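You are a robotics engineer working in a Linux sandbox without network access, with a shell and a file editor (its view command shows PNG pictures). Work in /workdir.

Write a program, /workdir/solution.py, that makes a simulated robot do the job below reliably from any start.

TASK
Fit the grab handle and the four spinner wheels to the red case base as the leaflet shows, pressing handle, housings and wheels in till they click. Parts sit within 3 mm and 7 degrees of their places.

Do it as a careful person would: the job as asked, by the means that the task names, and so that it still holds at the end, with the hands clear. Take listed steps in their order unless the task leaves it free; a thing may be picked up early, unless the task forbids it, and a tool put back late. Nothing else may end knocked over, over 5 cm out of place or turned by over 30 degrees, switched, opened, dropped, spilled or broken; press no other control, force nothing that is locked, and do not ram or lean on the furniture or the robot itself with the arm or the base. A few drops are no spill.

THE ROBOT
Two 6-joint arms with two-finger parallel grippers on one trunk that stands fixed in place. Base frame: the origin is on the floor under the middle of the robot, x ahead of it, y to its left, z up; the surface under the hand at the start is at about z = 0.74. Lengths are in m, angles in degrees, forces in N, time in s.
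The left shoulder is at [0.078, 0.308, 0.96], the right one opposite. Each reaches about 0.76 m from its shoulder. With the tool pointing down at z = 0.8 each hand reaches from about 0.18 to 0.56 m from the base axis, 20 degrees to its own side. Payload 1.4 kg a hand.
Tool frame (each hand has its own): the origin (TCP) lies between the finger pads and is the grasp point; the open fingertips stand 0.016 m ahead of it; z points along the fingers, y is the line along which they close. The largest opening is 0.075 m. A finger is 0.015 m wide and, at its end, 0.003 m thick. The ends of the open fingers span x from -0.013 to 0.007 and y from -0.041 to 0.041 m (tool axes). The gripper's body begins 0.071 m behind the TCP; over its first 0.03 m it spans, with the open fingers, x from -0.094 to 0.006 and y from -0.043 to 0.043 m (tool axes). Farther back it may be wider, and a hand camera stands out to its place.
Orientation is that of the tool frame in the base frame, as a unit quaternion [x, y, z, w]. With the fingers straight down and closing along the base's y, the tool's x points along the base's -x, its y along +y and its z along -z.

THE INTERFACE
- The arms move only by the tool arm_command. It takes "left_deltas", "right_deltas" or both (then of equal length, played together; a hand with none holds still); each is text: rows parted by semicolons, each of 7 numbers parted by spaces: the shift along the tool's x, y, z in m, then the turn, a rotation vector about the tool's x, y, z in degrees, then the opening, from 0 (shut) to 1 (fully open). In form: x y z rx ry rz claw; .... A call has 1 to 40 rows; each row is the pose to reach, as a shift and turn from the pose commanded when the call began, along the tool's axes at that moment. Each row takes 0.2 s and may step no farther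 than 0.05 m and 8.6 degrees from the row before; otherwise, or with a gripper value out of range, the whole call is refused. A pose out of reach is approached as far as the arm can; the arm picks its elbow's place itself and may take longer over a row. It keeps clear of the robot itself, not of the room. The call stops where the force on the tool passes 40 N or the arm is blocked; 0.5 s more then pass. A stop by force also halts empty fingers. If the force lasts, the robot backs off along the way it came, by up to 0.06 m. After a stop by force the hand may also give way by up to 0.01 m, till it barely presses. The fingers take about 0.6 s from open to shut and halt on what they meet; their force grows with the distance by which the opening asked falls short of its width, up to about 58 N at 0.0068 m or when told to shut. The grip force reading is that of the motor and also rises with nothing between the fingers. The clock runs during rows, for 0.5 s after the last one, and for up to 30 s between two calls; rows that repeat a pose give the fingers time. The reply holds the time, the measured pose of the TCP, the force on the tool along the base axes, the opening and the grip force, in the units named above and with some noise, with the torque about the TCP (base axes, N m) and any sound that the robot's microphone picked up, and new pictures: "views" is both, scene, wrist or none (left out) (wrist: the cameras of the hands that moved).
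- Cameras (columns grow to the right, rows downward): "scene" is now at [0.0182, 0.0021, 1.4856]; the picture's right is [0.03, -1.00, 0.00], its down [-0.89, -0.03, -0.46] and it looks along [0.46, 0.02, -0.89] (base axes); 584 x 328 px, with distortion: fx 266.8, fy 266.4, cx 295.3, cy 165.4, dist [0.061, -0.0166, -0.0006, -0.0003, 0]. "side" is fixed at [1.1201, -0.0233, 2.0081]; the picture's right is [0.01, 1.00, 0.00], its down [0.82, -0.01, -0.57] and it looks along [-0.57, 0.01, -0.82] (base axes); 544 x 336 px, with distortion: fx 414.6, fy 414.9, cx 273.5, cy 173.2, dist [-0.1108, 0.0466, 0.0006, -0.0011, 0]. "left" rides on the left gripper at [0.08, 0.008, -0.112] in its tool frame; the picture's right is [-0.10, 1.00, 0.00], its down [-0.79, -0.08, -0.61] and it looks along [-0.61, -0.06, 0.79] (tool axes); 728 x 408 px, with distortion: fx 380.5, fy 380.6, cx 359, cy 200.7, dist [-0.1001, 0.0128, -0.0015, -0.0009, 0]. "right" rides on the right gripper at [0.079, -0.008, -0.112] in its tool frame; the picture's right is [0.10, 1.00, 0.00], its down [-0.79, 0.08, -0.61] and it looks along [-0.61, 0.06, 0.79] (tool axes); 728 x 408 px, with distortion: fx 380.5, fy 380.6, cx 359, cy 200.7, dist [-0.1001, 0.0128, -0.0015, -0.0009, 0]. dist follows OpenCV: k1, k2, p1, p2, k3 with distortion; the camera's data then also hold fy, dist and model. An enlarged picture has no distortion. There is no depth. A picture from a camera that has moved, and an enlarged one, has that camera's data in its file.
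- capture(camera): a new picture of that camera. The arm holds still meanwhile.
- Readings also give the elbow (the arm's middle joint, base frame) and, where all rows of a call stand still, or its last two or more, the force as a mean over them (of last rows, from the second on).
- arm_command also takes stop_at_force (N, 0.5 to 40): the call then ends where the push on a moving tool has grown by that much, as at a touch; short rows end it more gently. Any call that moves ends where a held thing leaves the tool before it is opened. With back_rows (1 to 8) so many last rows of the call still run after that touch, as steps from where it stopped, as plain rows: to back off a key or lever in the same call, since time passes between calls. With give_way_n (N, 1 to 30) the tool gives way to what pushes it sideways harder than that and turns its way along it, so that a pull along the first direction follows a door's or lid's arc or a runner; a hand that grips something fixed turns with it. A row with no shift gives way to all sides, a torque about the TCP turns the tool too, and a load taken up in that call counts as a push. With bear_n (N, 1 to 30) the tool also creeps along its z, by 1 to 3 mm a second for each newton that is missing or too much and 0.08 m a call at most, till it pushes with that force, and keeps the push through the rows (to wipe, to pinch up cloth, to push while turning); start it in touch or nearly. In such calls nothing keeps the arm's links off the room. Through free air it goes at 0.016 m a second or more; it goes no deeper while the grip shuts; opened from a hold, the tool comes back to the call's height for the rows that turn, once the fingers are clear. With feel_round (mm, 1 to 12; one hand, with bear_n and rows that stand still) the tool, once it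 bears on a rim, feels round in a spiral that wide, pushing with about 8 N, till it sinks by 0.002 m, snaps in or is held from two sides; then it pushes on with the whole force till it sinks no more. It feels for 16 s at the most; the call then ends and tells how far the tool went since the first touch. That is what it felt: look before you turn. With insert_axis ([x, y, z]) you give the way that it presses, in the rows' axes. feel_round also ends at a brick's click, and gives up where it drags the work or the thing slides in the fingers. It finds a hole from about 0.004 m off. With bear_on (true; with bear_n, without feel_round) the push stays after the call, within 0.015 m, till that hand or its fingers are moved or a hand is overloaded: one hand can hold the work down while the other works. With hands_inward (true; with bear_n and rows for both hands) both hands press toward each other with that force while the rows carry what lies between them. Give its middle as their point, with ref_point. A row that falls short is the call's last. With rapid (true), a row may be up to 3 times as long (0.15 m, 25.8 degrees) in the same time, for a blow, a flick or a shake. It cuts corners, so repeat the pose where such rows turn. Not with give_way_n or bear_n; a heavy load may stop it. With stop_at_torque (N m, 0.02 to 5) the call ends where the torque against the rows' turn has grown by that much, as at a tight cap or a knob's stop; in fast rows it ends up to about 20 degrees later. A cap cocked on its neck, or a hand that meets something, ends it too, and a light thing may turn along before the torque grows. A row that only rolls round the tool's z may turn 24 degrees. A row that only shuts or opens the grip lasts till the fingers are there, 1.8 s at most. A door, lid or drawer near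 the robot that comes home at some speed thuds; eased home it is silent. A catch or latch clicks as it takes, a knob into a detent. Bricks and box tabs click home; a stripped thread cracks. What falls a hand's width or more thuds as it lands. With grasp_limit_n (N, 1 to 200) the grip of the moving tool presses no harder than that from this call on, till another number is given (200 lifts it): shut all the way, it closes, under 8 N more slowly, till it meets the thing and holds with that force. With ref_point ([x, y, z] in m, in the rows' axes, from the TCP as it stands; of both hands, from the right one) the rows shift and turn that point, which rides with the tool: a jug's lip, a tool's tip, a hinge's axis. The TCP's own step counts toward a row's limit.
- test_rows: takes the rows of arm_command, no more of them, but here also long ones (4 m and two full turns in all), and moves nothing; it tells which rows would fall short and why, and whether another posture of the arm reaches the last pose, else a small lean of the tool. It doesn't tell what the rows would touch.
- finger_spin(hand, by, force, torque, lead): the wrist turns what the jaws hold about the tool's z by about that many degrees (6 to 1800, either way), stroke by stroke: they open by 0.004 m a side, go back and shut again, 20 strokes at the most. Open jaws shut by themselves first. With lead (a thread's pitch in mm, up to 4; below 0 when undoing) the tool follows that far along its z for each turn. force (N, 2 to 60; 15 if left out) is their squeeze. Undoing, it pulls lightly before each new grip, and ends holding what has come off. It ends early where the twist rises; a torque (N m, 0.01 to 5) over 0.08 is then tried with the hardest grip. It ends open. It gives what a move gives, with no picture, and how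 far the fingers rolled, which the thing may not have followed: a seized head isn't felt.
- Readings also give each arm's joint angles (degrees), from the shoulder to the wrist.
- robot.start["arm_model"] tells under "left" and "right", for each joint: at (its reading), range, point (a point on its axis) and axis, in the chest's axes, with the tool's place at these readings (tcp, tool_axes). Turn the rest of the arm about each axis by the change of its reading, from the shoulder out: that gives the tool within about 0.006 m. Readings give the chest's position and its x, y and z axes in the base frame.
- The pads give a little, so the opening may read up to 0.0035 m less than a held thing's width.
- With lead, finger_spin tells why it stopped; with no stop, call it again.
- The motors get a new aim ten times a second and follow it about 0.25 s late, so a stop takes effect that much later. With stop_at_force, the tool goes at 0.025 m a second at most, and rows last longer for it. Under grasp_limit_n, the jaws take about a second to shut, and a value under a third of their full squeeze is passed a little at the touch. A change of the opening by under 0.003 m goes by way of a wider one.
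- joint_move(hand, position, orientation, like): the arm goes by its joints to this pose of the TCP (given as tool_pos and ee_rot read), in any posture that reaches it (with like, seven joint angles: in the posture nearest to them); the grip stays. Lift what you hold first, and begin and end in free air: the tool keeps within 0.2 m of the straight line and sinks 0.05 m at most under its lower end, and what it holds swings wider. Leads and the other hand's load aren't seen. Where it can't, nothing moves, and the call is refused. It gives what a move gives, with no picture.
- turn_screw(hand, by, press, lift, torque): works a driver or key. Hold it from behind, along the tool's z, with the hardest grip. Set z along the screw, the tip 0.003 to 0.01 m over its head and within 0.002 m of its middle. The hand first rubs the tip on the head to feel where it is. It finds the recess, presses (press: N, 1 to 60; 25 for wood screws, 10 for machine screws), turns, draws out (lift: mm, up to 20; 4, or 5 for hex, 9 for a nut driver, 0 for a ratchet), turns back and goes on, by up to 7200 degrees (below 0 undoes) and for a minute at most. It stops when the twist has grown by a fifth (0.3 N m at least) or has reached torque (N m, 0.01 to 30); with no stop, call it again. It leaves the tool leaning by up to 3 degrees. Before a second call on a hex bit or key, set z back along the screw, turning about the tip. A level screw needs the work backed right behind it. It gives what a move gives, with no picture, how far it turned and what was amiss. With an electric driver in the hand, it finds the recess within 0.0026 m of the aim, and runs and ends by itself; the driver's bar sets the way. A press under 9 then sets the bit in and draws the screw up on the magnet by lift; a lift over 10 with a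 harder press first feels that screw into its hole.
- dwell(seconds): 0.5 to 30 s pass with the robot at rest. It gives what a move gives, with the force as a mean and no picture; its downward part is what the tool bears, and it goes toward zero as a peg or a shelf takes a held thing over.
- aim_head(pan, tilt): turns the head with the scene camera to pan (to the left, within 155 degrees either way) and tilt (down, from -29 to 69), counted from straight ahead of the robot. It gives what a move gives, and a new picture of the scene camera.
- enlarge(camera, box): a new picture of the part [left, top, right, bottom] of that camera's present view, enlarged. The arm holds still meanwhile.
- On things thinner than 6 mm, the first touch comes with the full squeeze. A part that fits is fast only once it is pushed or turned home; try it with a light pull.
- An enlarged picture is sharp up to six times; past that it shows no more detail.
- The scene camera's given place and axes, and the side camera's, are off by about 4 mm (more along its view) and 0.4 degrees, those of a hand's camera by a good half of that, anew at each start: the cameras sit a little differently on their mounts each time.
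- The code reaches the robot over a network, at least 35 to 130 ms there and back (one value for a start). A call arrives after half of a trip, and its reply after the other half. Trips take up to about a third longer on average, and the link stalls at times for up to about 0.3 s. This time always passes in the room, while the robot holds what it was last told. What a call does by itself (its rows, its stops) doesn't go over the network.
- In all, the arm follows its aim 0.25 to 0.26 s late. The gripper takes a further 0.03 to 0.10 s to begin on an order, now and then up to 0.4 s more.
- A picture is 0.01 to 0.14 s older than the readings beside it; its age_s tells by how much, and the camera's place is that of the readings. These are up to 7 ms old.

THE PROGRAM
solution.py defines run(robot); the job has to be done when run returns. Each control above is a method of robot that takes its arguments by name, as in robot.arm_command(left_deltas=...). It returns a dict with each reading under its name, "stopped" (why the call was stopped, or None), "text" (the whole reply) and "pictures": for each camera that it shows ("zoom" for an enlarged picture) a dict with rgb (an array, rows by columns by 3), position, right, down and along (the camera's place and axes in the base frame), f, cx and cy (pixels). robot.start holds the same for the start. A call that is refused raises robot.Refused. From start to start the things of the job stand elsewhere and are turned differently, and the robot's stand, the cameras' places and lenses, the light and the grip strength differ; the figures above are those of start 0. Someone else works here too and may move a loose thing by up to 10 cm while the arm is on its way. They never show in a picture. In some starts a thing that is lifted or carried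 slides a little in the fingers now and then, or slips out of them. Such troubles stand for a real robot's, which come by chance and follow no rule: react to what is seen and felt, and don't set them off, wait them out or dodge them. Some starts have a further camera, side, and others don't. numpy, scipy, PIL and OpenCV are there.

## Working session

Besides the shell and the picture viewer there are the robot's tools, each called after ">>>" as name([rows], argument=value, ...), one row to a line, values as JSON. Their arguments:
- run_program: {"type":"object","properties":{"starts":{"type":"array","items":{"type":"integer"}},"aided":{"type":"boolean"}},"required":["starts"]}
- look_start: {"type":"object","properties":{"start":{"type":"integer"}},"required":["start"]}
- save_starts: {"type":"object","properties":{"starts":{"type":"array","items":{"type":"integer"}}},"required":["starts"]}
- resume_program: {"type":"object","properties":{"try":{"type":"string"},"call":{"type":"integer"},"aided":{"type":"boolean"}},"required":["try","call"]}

Start 0 reads:
clock: 0.0
left_tool_pos: [0.2885, 0.4215, 0.969]
left_ee_rot: [-0.001, 1.0, 0.005, -0.003]
left_contact_force: [-0.2, -0.8, -0.8]
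left_ft_torque: [-0.02, -0.02, 0.01]
left_width: 0.0751
left_grasp_force: 0.0
left_joint angles: [-23.7, 5.9, 0.0, 101.0, 73.3, 90.7, -23.6]
left_elbow: [0.1041, 0.3203, 1.2223]
right_tool_pos: [0.3122, -0.2414, 0.9976]
right_ee_rot: [0.0, 1.0, 0.005, 0.003]
right_contact_force: [0.0, 0.2, -0.2]
right_ft_torque: [-0.02, -0.01, 0.04]
right_width: 0.0747
right_grasp_force: 0.1
right_joint angles: [10.9, 6.2, 0.0, 94.0, 79.4, 89.5, 10.9]
right_elbow: [0.1081, -0.2882, 1.2215]
chest position: [0.0, 0.0001, 0.9601]
chest axes: [[1.0, -0.0002, 0.0], [0.0002, 1.0, 0.0], [0.0, 0.0, 1.0]]
head pan, tilt: [1.9, 62.5]
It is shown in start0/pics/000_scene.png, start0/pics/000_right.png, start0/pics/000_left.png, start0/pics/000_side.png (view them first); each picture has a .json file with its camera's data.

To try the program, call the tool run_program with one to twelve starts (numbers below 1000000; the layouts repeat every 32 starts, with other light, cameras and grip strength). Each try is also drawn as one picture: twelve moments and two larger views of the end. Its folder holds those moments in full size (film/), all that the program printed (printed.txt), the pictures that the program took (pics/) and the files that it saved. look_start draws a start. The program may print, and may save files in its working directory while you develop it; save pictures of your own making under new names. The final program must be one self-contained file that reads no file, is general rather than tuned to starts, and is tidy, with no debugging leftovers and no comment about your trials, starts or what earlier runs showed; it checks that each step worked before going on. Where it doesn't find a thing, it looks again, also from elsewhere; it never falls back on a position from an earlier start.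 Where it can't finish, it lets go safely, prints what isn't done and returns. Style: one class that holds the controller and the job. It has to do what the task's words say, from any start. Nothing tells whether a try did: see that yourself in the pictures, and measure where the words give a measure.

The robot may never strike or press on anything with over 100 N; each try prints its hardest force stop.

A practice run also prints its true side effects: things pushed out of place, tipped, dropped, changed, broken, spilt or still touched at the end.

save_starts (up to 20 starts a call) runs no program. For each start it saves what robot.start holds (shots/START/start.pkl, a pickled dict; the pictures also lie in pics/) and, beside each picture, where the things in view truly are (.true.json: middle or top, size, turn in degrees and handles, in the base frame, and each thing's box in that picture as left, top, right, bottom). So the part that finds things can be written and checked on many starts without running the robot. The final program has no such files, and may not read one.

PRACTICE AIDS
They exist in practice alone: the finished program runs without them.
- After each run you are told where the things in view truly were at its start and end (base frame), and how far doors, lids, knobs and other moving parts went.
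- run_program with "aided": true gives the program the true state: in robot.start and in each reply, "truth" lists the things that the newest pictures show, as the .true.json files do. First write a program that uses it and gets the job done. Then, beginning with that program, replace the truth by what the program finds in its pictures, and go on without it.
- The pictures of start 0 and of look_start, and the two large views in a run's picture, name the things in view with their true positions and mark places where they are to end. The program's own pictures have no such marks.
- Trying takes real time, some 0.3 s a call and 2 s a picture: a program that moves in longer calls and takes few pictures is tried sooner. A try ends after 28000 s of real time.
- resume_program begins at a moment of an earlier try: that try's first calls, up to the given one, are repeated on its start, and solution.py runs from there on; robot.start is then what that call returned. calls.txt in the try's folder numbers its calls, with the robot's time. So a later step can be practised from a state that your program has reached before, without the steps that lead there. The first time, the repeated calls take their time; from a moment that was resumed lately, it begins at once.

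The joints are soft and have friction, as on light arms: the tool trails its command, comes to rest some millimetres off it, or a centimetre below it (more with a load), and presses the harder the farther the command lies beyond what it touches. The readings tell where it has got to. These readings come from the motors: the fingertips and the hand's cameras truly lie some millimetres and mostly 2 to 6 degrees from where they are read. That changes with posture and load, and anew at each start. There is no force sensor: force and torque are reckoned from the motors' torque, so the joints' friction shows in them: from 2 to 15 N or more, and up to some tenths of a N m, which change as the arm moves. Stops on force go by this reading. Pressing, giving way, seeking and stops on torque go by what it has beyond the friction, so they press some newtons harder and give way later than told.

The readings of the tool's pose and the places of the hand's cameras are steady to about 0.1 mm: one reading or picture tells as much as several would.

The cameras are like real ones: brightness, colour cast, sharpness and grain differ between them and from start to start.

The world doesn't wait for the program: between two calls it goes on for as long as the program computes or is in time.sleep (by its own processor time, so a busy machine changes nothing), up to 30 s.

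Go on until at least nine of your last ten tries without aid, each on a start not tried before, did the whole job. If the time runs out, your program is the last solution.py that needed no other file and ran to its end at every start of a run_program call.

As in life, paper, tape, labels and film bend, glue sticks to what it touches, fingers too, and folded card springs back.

```bash
cd /workdir; ls -laR . | head -50; cat start0/pics/*.json; nproc; free -g; python3 -c "import cv2, scipy, numpy; print(cv2.__version__, scipy.__version__, numpy.__version__)"
```

```text
.:
total 16
drwxr-xr-x  4 agent agent 4096 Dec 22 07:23 .
drwxr-xr-x 22 root  root  4096 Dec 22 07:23 ..
drwxr-xr-x  2 agent agent 4096 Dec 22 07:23 pics
drwxr-xr-x  3 agent agent 4096 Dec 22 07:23 start0

./pics:
total 8
drwxr-xr-x 2 agent agent 4096 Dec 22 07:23 .
drwxr-xr-x 4 agent agent 4096 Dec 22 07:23 ..

./start0:
total 12
drwxr-xr-x 3 agent agent 4096 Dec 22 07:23 .
drwxr-xr-x 4 agent agent 4096 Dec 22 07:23 ..
drwxr-xr-x 2 agent agent 4096 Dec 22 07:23 pics

./start0/pics:
total 1248
drwxr-xr-x 2 agent agent   4096 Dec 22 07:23 .
drwxr-xr-x 3 agent agent   4096 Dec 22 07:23 ..
-rw-r--r-- 1 agent agent    278 Jan  1  1970 000_left.json
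-rw-r--r-- 1 agent agent 354968 Jan  1  1970 000_left.png
-rw-r--r-- 1 agent agent    277 Jan  1  1970 000_right.json
-rw-r--r-- 1 agent agent 364080 Jan  1  1970 000_right.png
-rw-r--r-- 1 agent agent    277 Jan  1  1970 000_scene.json
-rw-r--r-- 1 agent agent 283903 Jan  1  1970 000_scene.png
-rw-r--r-- 1 agent agent    276 Jan  1  1970 000_side.json
-rw-r--r-- 1 agent agent 244715 Jan  1  1970 000_side.png
{"position": [0.2103, 0.4293, 1.0818], "right": [0.0977, 0.9951, 0.0104], "down": [0.7906, -0.0839, 0.6065], "along": [0.6044, -0.051, -0.7951], "f": 380.5, "cx": 359.0, "cy": 200.7, "fy": 380.6, "dist": [-0.1001, 0.0128, -0.0015, -0.0009, 0], "model": "radial", "age_s": 0.142}{"position": [0.2319, -0.2502, 1.1087], "right": [-0.0964, 0.9953, 0.0097], "down": [0.7835, 0.07, 0.6174], "along": [0.6138, 0.0671, -0.7866], "f": 380.5, "cx": 359.0, "cy": 200.7, "fy": 380.6, "dist": [-0.1001, 0.0128, -0.0015, -0.0009, 0], "model": "radial", "age_s": 0.133}{"position": [0.0182, 0.0021, 1.4856], "right": [0.0328, -0.9995, 0.0], "down": [-0.8868, -0.0291, -0.4612], "along": [0.4609, 0.0151, -0.8873], "f": 266.8, "cx": 295.3, "cy": 165.4, "fy": 266.4, "dist": [0.061, -0.0166, -0.0006, -0.0003, 0], "model": "radial", "age_s": 0.113}{"position": [1.1201, -0.0233, 2.0081], "right": [0.0139, 0.9999, 0.0], "down": [0.8186, -0.0114, -0.5742], "along": [-0.5742, 0.008, -0.8187], "f": 414.6, "cx": 273.5, "cy": 173.2, "fy": 414.9, "dist": [-0.1108, 0.0466, 0.0006, -0.0011, 0], "model": "radial", "age_s": 0.113}2
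               total        used        free      shared  buff/cache   available
Mem:               3           0           3           0           0           3
Swap:              0           0           0
4.12.0 1.16.1 2.3.5
```

View /workdir/start0/pics/000_scene.png

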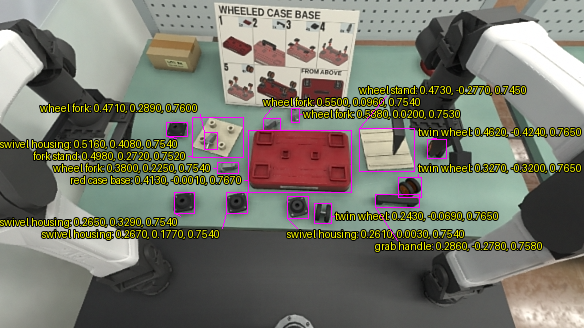

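View /workdir/start0/pics/000_right.png

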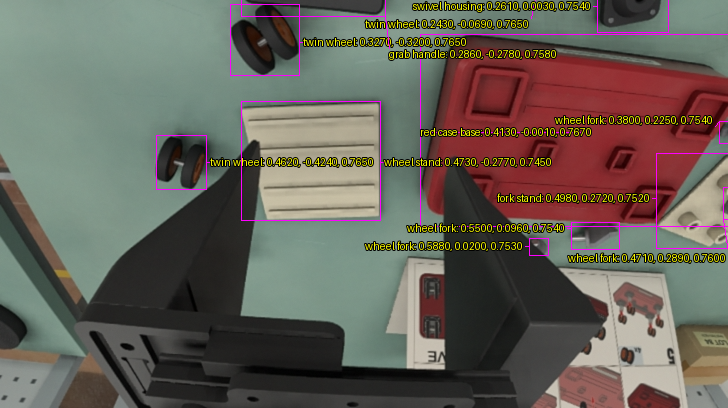

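View /workdir/start0/pics/000_left.png

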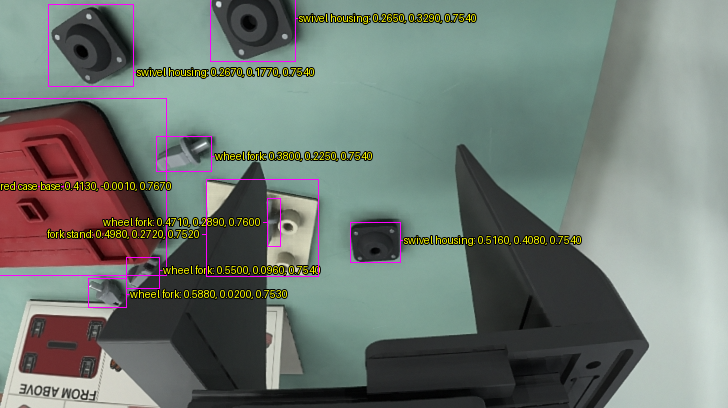

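View /workdir/start0/pics/000_side.png

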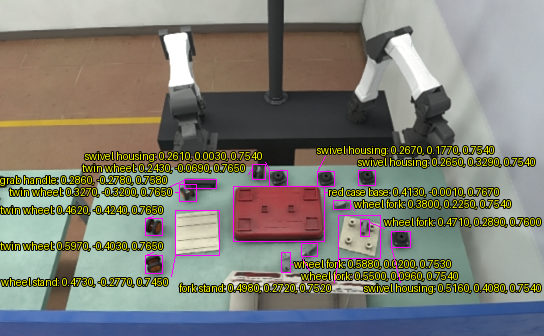

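>>> save_starts(starts=[0,1,2,3,4,5,6,7,8,9,10,11,12,13,14,15])

```text
shots/0: start.pkl, pics/000_scene.true.json, pics/000_right.true.json, pics/000_left.true.json, pics/000_side.true.json
shots/1: start.pkl, pics/000_scene.true.json, pics/000_right.true.json, pics/000_left.true.json, pics/000_side.true.json
shots/2: start.pkl, pics/000_scene.true.json, pics/000_right.true.json, pics/000_left.true.json, pics/000_side.true.json
shots/3: start.pkl, pics/000_scene.true.json, pics/000_right.true.json, pics/000_left.true.json, pics/000_side.true.json
shots/4: start.pkl, pics/000_scene.true.json, pics/000_right.true.json, pics/000_left.true.json, pics/000_side.true.json
shots/5: start.pkl, pics/000_scene.true.json, pics/000_right.true.json, pics/000_left.true.json, pics/000_side.true.json
shots/6: start.pkl, pics/000_scene.true.json, pics/000_right.true.json, pics/000_left.true.json, pics/000_side.true.json
shots/7: start.pkl, pics/000_scene.true.json, pics/000_right.true.json, pics/000_left.true.json, pics/000_side.true.json
shots/8: start.pkl, pics/000_scene.true.json, pics/000_right.true.json, pics/000_left.true.json, pics/000_side.true.json
shots/9: start.pkl, pics/000_scene.true.json, pics/000_right.true.json, pics/000_left.true.json, pics/000_side.true.json
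shots/10: start.pkl, pics/000_scene.true.json, pics/000_right.true.json, pics/000_left.true.json, pics/000_side.true.json
shots/11: start.pkl, pics/000_scene.true.json, pics/000_right.true.json, pics/000_left.true.json, pics/000_side.true.json
shots/12: start.pkl, pics/000_scene.true.json, pics/000_right.true.json, pics/000_left.true.json, pics/000_side.true.json
shots/13: start.pkl, pics/000_scene.true.json, pics/000_right.true.json, pics/000_left.true.json, pics/000_side.true.json
shots/14: start.pkl, pics/000_scene.true.json, pics/000_right.true.json, pics/000_left.true.json, pics/000_side.true.json
shots/15: start.pkl, pics/000_scene.true.json, pics/000_right.true.json, pics/000_left.true.json, pics/000_side.true.json
```

```bash
cd /workdir; cat > solution.py <<'EOF'
import numpy as np
def run(robot):
    s = robot.start
    for k,v in s.items():
        if k!='pictures': print(k, v)
    print(dir(robot))
    r = robot.enlarge(camera='scene', box=[210,0,370,110])
    print(r['text'])
    print({k:(v if k!='rgb' else v.shape) for k,v in r['pictures']['zoom'].items()})
    r = robot.enlarge(camera='scene', box=[215,10,295,65])
    r = robot.enlarge(camera='scene', box=[285,10,365,65])
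    r = robot.enlarge(camera='scene', box=[215,55,295,110])
    r = robot.enlarge(camera='scene', box=[285,55,365,110])
    r = robot.enlarge(camera='scene', box=[240,120,360,200])
    r = robot.enlarge(camera='scene', box=[160,110,260,180])
    r = robot.enlarge(camera='scene', box=[350,120,460,215])
    r = robot.aim_head(pan=0, tilt=45)
    print(r['text'])
EOF
```

```text
(no output)
```

>>> run_program(starts=[0], aided=true)

```text
start 0: the program ran to its end; ended at 2 s after 9 calls; force stops 0; side effects: none; picture: runs/002_start0/film.png
truly, at the start (base frame, m): red case base middle [0.413, -0.001, 0.767], turned -90.0 degrees; wheel fork middle [0.38, 0.225, 0.754], turned -165.0 degrees; wheel fork middle [0.471, 0.289, 0.76], turned -106.0 degrees; wheel fork middle [0.588, 0.02, 0.753], turned 26.0 degrees; wheel fork middle [0.55, 0.096, 0.754], turned 37.0 degrees; swivel housing middle [0.516, 0.408, 0.754], turned 0.0 degrees; twin wheel middle [0.243, -0.069, 0.765], turned -99.0 degrees; swivel housing middle [0.265, 0.329, 0.754], turned -168.0 degrees; twin wheel middle [0.327, -0.32, 0.765], turned 123.0 degrees; swivel housing middle [0.261, 0.003, 0.754], turned -72.0 degrees; twin wheel middle [0.462, -0.424, 0.765], turned -108.0 degrees; swivel housing middle [0.267, 0.177, 0.754], turned -164.0 degrees; twin wheel middle [0.597, -0.403, 0.765], turned -158.0 degrees; grab handle middle [0.286, -0.278, 0.758], turned 88.0 degrees; wheel stand middle [0.473, -0.277, 0.745], turned -84.0 degrees; fork stand middle [0.498, 0.272, 0.752], turned -107.0 degrees
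truly, at the end (base frame, m): red case base middle [0.413, -0.001, 0.767], turned -90.0 degrees; wheel fork middle [0.38, 0.225, 0.754], turned -165.0 degrees; wheel fork middle [0.471, 0.289, 0.76], turned -106.0 degrees; wheel fork middle [0.588, 0.02, 0.753], turned 26.0 degrees; wheel fork middle [0.55, 0.096, 0.754], turned 37.0 degrees; swivel housing middle [0.516, 0.408, 0.754], turned 0.0 degrees; twin wheel middle [0.243, -0.069, 0.765], turned -99.0 degrees; swivel housing middle [0.265, 0.329, 0.754], turned -168.0 degrees; twin wheel middle [0.327, -0.32, 0.765], turned 123.0 degrees; swivel housing middle [0.261, 0.003, 0.754], turned -72.0 degrees; twin wheel middle [0.462, -0.424, 0.765], turned -108.0 degrees; swivel housing middle [0.267, 0.177, 0.754], turned -164.0 degrees; twin wheel middle [0.597, -0.403, 0.765], turned -158.0 degrees; grab handle middle [0.286, -0.278, 0.758], turned 88.0 degrees; wheel stand middle [0.473, -0.277, 0.745], turned -84.0 degrees; fork stand middle [0.498, 0.272, 0.752], turned -107.0 degrees
158, 0.0], [-0.4017, 0.9158, 0.0], [0.9158, 0.4017, -0.0017], [0.0066, -0.0107, 0.9999]], 'slides': [False, False, False, False, False, False, False], 'tcp': [0.2885, 0.4217, 0.0091], 'tool_axes': [[-1.0, -0.0018, 0.0066], [-0.0017, 0.9999, 0.0108], [-0.0066, 0.0107, -0.9999]]}, 'right': {'at': [10.94, 6.24, 0.0, 93.96, 79.41, 89.48, 10.92], 'range': [[-148.0, 173.0], [-88.0, 118.0], [0.0, 0.0], [2.0, 175.0], [-88.0, 88.0], [2.0, 178.0], [-118.0, 118.0]], 'point': [[0.06, -0.3, -0.0409], [0.0796, -0.2962, 0.0], [0.0796, -0.2962, 0.0], [0.1078, -0.2907, 0.2624], [0.355, -0.2429, 0.2781], [0.3942, -0.2354, 0.2044], [0.3556, -0.2425, 0.1688]], 'axis': [[0.0, 0.0, 1.0], [-0.1898, 0.9818, 0.0], [0.0, 0.0, 0.0], [-0.1898, 0.9818,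 0.0], [-0.1898, 0.9818, 0.0], [-0.9818, -0.1898, -0.0068], [0.005, 0.0102, -0.9999]], 'slides': [False, False, False, False, False, False, False], 'tcp': [0.3123, -0.2412, 0.0376], 'tool_axes': [[-1.0, -0.0004, -0.005], [-0.0004, 0.9999, 0.0102], [0.005, 0.0102, -0.9999]]}}
['Refused', '__class__', '__delattr__', '__dict__', '__dir__', '__doc__', '__eq__', '__firstlineno__', '__format__', '__ge__', '__getattr__', '__getattribute__', '__getstate__', '__gt__', '__hash__', '__init__', '__init_subclass__', '__le__', '__lt__', '__module__', '__ne__', '__new__', '__reduce__', '__reduce_ex__', '__repr__', '__setattr__', '__sizeof__', '__static_attributes__', '__str__', '__subclasshook__', '__weakref__', '_answer', '_n', 'start']
3.05 times; it has an f, cx and cy of its own
{'position': array([0.0182, 0.0021, 1.4856]), 'right': array([ 0.0329, -0.9995,  0.    ]), 'down': array([-0.8868, -0.0292, -0.4612]), 'along': array([ 0.4609,  0.0152, -0.8873]), 'f': 814.5, 'cx': 307.7, 'cy': 494.9, 'age_s': 0.14, 'rgb': (327, 584, 3)}
clock: 1.9
left_tool_pos: [0.2885, 0.4215, 0.969]
left_ee_rot: [-0.001, 1.0, 0.005, -0.003]
left_contact_force: [0.5, 0.1, 0.9]
left_ft_torque: [0.01, -0.03, 0.01]
left_width: 0.0751
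left_grasp_force: 0.0
left_joint angles: [-23.7, 5.9, 0.0, 101.0, 73.3, 90.7, -23.6]
left_elbow: [0.1041, 0.3203, 1.2223]
right_tool_pos: [0.3124, -0.2414, 0.9976]
right_ee_rot: [0.0, 1.0, 0.005, 0.003]
right_contact_force: [0.7, -0.2, -0.5]
right_ft_torque: [-0.05, 0.0, 0.0]
right_width: 0.0747
right_grasp_force: 0.1
right_joint angles: [10.9, 6.2, 0.0, 94.0, 79.4, 89.5, 10.9]
right_elbow: [0.1081, -0.2882, 1.2215]
chest position: [0.0, 0.0001, 0.9601]
chest axes: [[1.0, 0.0, 0.0], [0.0, 1.0, 0.0], [0.0, 0.0, 1.0]]
head pan, tilt: [0.0, 45.1]
```

```bash
cd /workdir; ls -R runs/002_start0; cat runs/002_start0/printed.txt | cut -c1-6000; cat runs/002_start0/calls.txt; cat shots/0/pics/000_scene.true.json
```

```text
runs/002_start0:
calls.txt
film
film.png
pics
printed.txt
solution.py

runs/002_start0/film:
00_0s.png
01_0s.png
02_0s.png
03_2s.png
04_2s.png
05_2s.png
06_2s.png
07_2s.png
08_2s.png
09_2s.png
10_2s.png
11_2s.png

runs/002_start0/pics:
000_left.json
000_left.png
000_right.json
000_right.png
000_scene.json
000_scene.png
000_side.json
000_side.png
001_zoom.json
001_zoom.png
002_zoom.json
002_zoom.png
003_zoom.json
003_zoom.png
004_zoom.json
004_zoom.png
005_zoom.json
005_zoom.png
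006_zoom.json
006_zoom.png
007_zoom.json
007_zoom.png
008_zoom.json
008_zoom.png
009_scene.json
009_scene.png
stopped None
text clock: 0.0
left_tool_pos: [0.2885, 0.4215, 0.969]
left_ee_rot: [-0.001, 1.0, 0.005, -0.003]
left_contact_force: [-0.2, -0.8, -0.8]
left_ft_torque: [-0.02, -0.02, 0.01]
left_width: 0.0751
left_grasp_force: 0.0
left_joint angles: [-23.7, 5.9, 0.0, 101.0, 73.3, 90.7, -23.6]
left_elbow: [0.1041, 0.3203, 1.2223]
right_tool_pos: [0.3122, -0.2414, 0.9976]
right_ee_rot: [0.0, 1.0, 0.005, 0.003]
right_contact_force: [0.0, 0.2, -0.2]
right_ft_torque: [-0.02, -0.01, 0.04]
right_width: 0.0747
right_grasp_force: 0.1
right_joint angles: [10.9, 6.2, 0.0, 94.0, 79.4, 89.5, 10.9]
right_elbow: [0.1081, -0.2882, 1.2215]
chest position: [0.0, 0.0001, 0.9601]
chest axes: [[1.0, -0.0002, 0.0], [0.0002, 1.0, 0.0], [0.0, 0.0, 1.0]]
head pan, tilt: [1.9, 62.5]
clock 0.0
left_tool_pos [0.2885, 0.4215, 0.969]
left_ee_rot [-0.001, 1.0, 0.005, -0.003]
left_contact_force [-0.2, -0.8, -0.8]
left_ft_torque [-0.02, -0.02, 0.01]
left_width 0.0751
left_grasp_force 0.0
left_joint angles [-23.7, 5.9, 0.0, 101.0, 73.3, 90.7, -23.6]
left_elbow [0.1041, 0.3203, 1.2223]
right_tool_pos [0.3122, -0.2414, 0.9976]
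right_ee_rot [0.0, 1.0, 0.005, 0.003]
right_contact_force [0.0, 0.2, -0.2]
right_ft_torque [-0.02, -0.01, 0.04]
right_width 0.0747
right_grasp_force 0.1
right_joint angles [10.9, 6.2, 0.0, 94.0, 79.4, 89.5, 10.9]
right_elbow [0.1081, -0.2882, 1.2215]
chest position [0.0, 0.0001, 0.9601]
chest axes [[1.0, -0.0002, 0.0], [0.0002, 1.0, 0.0], [0.0, 0.0, 1.0]]
head pan, tilt [1.9, 62.5]
truth [{'name': 'red case base', 'centre': [0.413, -0.001, 0.767], 'size': [0.302, 0.192, 0.053], 'yaw': -90.0, 'tilt': 0, 'foot_top_z': [0.74, 0.793]}, {'name': 'wheel fork', 'centre': [0.38, 0.225, 0.754], 'size': [0.03, 0.039, 0.058], 'yaw': -165.0, 'tilt': 68, 'foot_top_z': [0.725, 0.783]}, {'name': 'wheel fork', 'centre': [0.471, 0.289, 0.76], 'size': [0.03, 0.039, 0.058], 'yaw': -106.0, 'tilt': 68, 'foot_top_z': [0.731, 0.789]}, {'name': 'wheel fork', 'centre': [0.588, 0.02, 0.753], 'size': [0.03, 0.039, 0.058], 'yaw': 26.0, 'tilt': 105, 'foot_top_z': [0.731, 0.775]}, {'name': 'wheel fork', 'centre': [0.55, 0.096, 0.754], 'size': [0.03, 0.039, 0.058], 'yaw': 37.0, 'tilt': 66, 'foot_top_z': [0.722, 0.786]}, {'name': 'swivel housing', 'centre': [0.516, 0.408, 0.754], 'size': [0.054, 0.054, 0.028], 'yaw': 0.0, 'tilt': 0, 'foot_top_z': [0.74, 0.768]}, {'name': 'twin wheel', 'centre': [0.243, -0.069, 0.765], 'size': [0.038, 0.05, 0.05], 'yaw': -99.0, 'tilt': 0, 'foot_top_z': [0.74, 0.79]}, {'name': 'swivel housing', 'centre': [0.265, 0.329, 0.754], 'size': [0.054, 0.054, 0.028], 'yaw': -168.0, 'tilt': 0, 'foot_top_z': [0.74, 0.768]}, {'name': 'twin wheel', 'centre': [0.327, -0.32, 0.765], 'size': [0.038, 0.05, 0.05], 'yaw': 123.0, 'tilt': 158, 'foot_top_z': [0.732, 0.797]}, {'name': 'swivel housing', 'centre': [0.261, 0.003, 0.754], 'size': [0.054, 0.054, 0.028], 'yaw': -72.0, 'tilt': 0, 'foot_top_z':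 [0.74, 0.768]}, {'name': 'twin wheel', 'centre': [0.462, -0.424, 0.765], 'size': [0.038, 0.05, 0.05], 'yaw': -108.0, 'tilt': 0, 'foot_top_z': [0.74, 0.79]}, {'name': 'swivel housing', 'centre': [0.267, 0.177, 0.754], 'size': [0.054, 0.054, 0.028], 'yaw': -164.0, 'tilt': 0, 'foot_top_z': [0.74, 0.768]}, {'name': 'twin wheel', 'centre': [0.597, -0.403, 0.765], 'size': [0.038, 0.05, 0.05], 'yaw': -158.0, 'tilt': 0, 'foot_top_z': [0.74, 0.79]}, {'name': 'grab handle', 'centre': [0.286, -0.278, 0.758], 'size': [0.116, 0.022, 0.037], 'yaw': 88.0, 'tilt': 0, 'foot_top_z': [0.74, 0.777]}, {'name': 'wheel stand', 'centre': [0.473, -0.277, 0.745], 'size': [0.144, 0.152, 0.01], 'yaw': -84.0, 'tilt': 0, 'foot_top_z': [0.74, 0.75]}, {'name': 'fork stand', 'centre': [0.498, 0.272, 0.752], 'size': [0.124, 0.124, 0.025], 'yaw': -107.0, 'tilt': 0, 'foot_top_z': [0.74, 0.765]}]
arm_model {'left': {'at': [-23.69, 5.88, 0.0, 100.96, 73.26, 90.72, -23.59], 'range': [[-148.0, 173.0], [-88.0, 118.0], [0.0, 0.0], [2.0, 175.0], [-88.0, 88.0], [2.0, 178.0], [-118.0, 118.0]], 'point': [[0.06, 0.3, -0.0409], [0.0783, 0.308, 0.0], [0.0783, 0.308, 0.0], [0.1031, 0.3189, 0.2626], [0.3337, 0.4201, 0.2491], [0.3698, 0.4359, 0.175], [0.3334, 0.4204, 0.1398]], 'axis': [[0.0, 0.0, -1.0], [-0.4017, 0.9158, 0.0], [0.0, 0.0, 0.0], [-0.4017, 0.9158, 0.0], [-0.4017, 0.9158, 0.0], [0.9158, 0.4017, -0.0017], [0.0066, -0.0107, 0.9999]], 'slides': [False, False, False, False, False, False, False], 'tcp': [0.2885, 0.4217, 0.0091], 'tool_axes': [[-1.0, -0.0018, 0.0066], [-0.0017, 0.9999, 0.0108], [-0.0066, 0.0107, -0.9999]]}, 'right': {'at': [10.94, 6.24, 0.0, 93.96, 79.41, 89.48, 10.92], 'range': [[-148.0, 173.0], [-88.0, 118.0], [0.0, 0.0], [2.0, 175.0], [-88.0, 88.0], [2.0, 178.0], [-118.0, 118.0]], 'point': [[0.06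, -0.3, -0.0409], [0.0796, -0.2962, 0.0], [0.0796, -0.2962, 0.0], [0.1078, -0.2907, 0.2624], [0.355, -0.2429, 0.2781], [0.3942, -0.2354, 0.2044], [0.3556, -0.2425, 0.1688]], 'axis': [[0.0, 0.0, 1.0], [-0.1898, 0.9818, 0.0], [0.0, 0.0, 0.0], [-0.1898, 0.9818, 0.0], [-0.1898, 0.9818, 0.0], [-0.9818, -0.1898, -0.0068], [0.005, 0.0102, -0.9999]], 'slides': [False, False, False, False, False, False, False], 'tcp': [0.3123, -0.2412, 0.0376], 'tool_axes': [[-1.0, -0.0004, -0.005], [-0.0004, 0.9999, 0.0102], [0.005, 0.0102, -0.9999]]}}
['Refused', '__class__', '__delattr__', '__dict__', '__dir__', '__doc__', '__eq__', '__firstlineno__', '__format__', '__ge__', '__getattr__', '__getattribute__', '__getstate__', '__gt__', '__hash__', '__init__', '__init_subclass__', '__le__', '__lt__', '__module__', '__ne__', '__new__', '__reduce__', '__reduce_ex__', '__repr__', '__setattr__', '__sizeof__', '__static_attributes__', '__str__', '__subclasshook__', '__weakref__', '_answer', '_n', 'start']
3.05 times; it has an f, cx and cy of its own
{'position': array([0.0182, 0.0021, 1.4856]), 'right': array([ 0.0329, -0.9995,  0.    ]), 'down': array([-0.8868, -0.0292, -0.4612]), 'along': array([ 0.4609,  0.0152, -0.8873]), 'f': 814.5, 'cx': 307.7, 'cy': 494.9, 'age_s': 0.14, 'rgb': (327, 584, 3)}
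clock: 1.9
left_tool_pos: [0.2885, 0.4215, 0.969]
left_ee_rot: [-0.001, 1.0, 0.005, -0.003]
left_contact_force: [0.5, 0.1, 0.9]
left_ft_torque: [0.01, -0.03, 0.01]
left_width: 0.0751
left_grasp_force: 0.0
left_joint angles: [-23.7, 5.9, 0.0, 101.0, 73.3, 90.7, -23.6]
left_elbow: [0.1041, 0.3203, 1.2223]
right_tool_pos: [0.3124, -0.2414, 0.9976]
right_ee_rot: [0.0, 1.0, 0.005, 0.003]
right_contact_force: [0.7, -0.2, -0.5]
right_ft_torque: [-0.05, 0.0, 0.0]
right_width: 0.0747
right_grasp_force: 0.1
right_joint angles: [10.9, 6.2, 0.0, 94.0, 79.4, 89.5, 10.9]
right_elbow: [0.1081, -0.2882, 1.2215]
chest position: [0.0, 0.0001, 0.9601]
chest axes: [[1.0, 0.0, 0.0], [0.0, 1.0, 0.0], [0.0, 0.0, 1.0]]
head pan, tilt: [0.0, 45.1]
1 0.1 s enlarge
2 0.1 s enlarge
3 0.2 s enlarge
4 0.3 s enlarge
5 0.4 s enlarge
6 0.5 s enlarge
7 0.5 s enlarge
8 0.6 s enlarge
9 1.9 s aim_head
{"time_s": 0.0, "things": [{"name": "red case base", "centre": [0.413, -0.001, 0.767], "size": [0.302, 0.192, 0.053], "yaw": -90.0, "tilt": 0, "foot_top_z": [0.74, 0.793], "box": [248, 130, 351, 192]}, {"name": "wheel fork", "centre": [0.38, 0.225, 0.754], "size": [0.03, 0.039, 0.058], "yaw": -165.0, "tilt": 68, "foot_top_z": [0.725, 0.783], "box": [217, 162, 238, 173]}, {"name": "wheel fork", "centre": [0.471, 0.289, 0.76], "size": [0.03, 0.039, 0.058], "yaw": -106.0, "tilt": 68, "foot_top_z": [0.731, 0.789], "box": [204, 132, 217, 149]}, {"name": "wheel fork", "centre": [0.588, 0.02, 0.753], "size": [0.03, 0.039, 0.058], "yaw": 26.0, "tilt": 105, "foot_top_z": [0.731, 0.775], "box": [291, 108, 299, 122]}, {"name": "wheel fork", "centre": [0.55, 0.096, 0.754], "size": [0.03, 0.039, 0.058], "yaw": 37.0, "tilt": 66, "foot_top_z": [0.722, 0.786], "box": [263, 118, 280, 130]}, {"name": "swivel housing", "centre":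 [0.516, 0.408, 0.754], "size": [0.054, 0.054, 0.028], "yaw": 0.0, "tilt": 0, "foot_top_z": [0.74, 0.768], "box": [166, 122, 187, 136]}, {"name": "twin wheel", "centre": [0.243, -0.069, 0.765], "size": [0.038, 0.05, 0.05], "yaw": -99.0, "tilt": 0, "foot_top_z": [0.74, 0.79], "box": [314, 203, 331, 223]}, {"name": "swivel housing", "centre": [0.265, 0.329, 0.754], "size": [0.054, 0.054, 0.028], "yaw": -168.0, "tilt": 0, "foot_top_z": [0.74, 0.768], "box": [174, 192, 194, 213]}, {"name": "twin wheel", "centre": [0.327, -0.32, 0.765], "size": [0.038, 0.05, 0.05], "yaw": 123.0, "tilt": 158, "foot_top_z": [0.732, 0.797], "box": [398, 177, 421, 197]}, {"name": "swivel housing", "centre": [0.261, 0.003, 0.754], "size": [0.054, 0.054, 0.028], "yaw": -72.0, "tilt": 0, "foot_top_z": [0.74, 0.768], "box": [287, 196, 308, 218]}, {"name": "twin wheel", "centre": [0.462, -0.424, 0.765], "size": [0.038, 0.05, 0.05], "yaw": -108.0, "tilt": 0, "foot_top_z": [0.74, 0.79], "box": [427, 139, 446, 158]}, {"name": "swivel housing", "centre": [0.267, 0.177, 0.754], "size": [0.054, 0.054, 0.028], "yaw": -164.0, "tilt": 0, "foot_top_z": [0.74, 0.768], "box": [226, 192, 247, 213]}, {"name": "twin wheel", "centre": [0.597, -0.403, 0.765], "size": [0.038, 0.05, 0.05], "yaw": -158.0, "tilt": 0, "foot_top_z": [0.74, 0.79]}, {"name": "grab handle", "centre": [0.286, -0.278, 0.758], "size": [0.116, 0.022, 0.037], "yaw": 88.0, "tilt": 0, "foot_top_z": [0.74, 0.777], "box": [375, 194, 419, 207]}, {"name": "wheel stand", "centre": [0.473, -0.277, 0.745], "size": [0.144, 0.152, 0.01], "yaw": -84.0, "tilt": 0, "foot_top_z": [0.74, 0.75], "box": [359, 128, 414, 171]}, {"name": "fork stand", "centre": [0.498, 0.272, 0.752], "size": [0.124, 0.124, 0.025], "yaw": -107.0, "tilt": 0, "foot_top_z": [0.74, 0.765],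 "box": [192, 117, 243, 157]}]}
```

View /workdir/runs/002_start0/film.png

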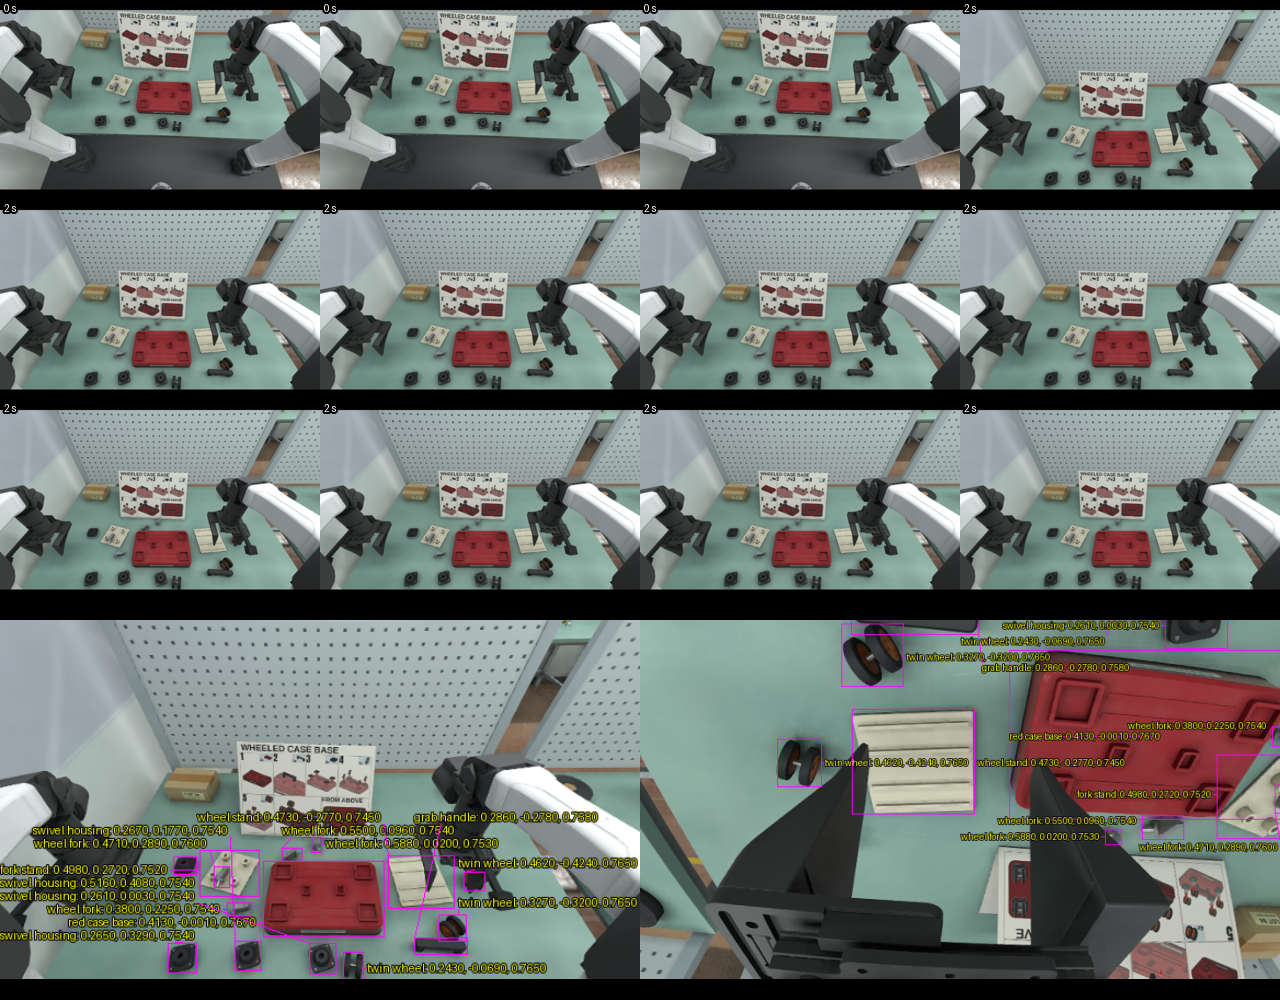

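```bash
cd /workdir; python3 -c "
import cv2,numpy as np
ims=[cv2.imread(f'runs/002_start0/pics/00{i}_zoom.png') for i in range(1,9)]
for i in ims: print(i.shape)
a=np.vstack([np.hstack([ims[1],ims[2]]),np.hstack([ims[3],ims[4]])])
cv2.imwrite('pics/leaf.png',cv2.resize(a,None,fx=1.5,fy=1.5,interpolation=cv2.INTER_CUBIC))
"
```

```text
(327, 584, 3)
(327, 584, 3)
(327, 584, 3)
(327, 584, 3)
(327, 584, 3)
(327, 584, 3)
(327, 584, 3)
(327, 584, 3)
```

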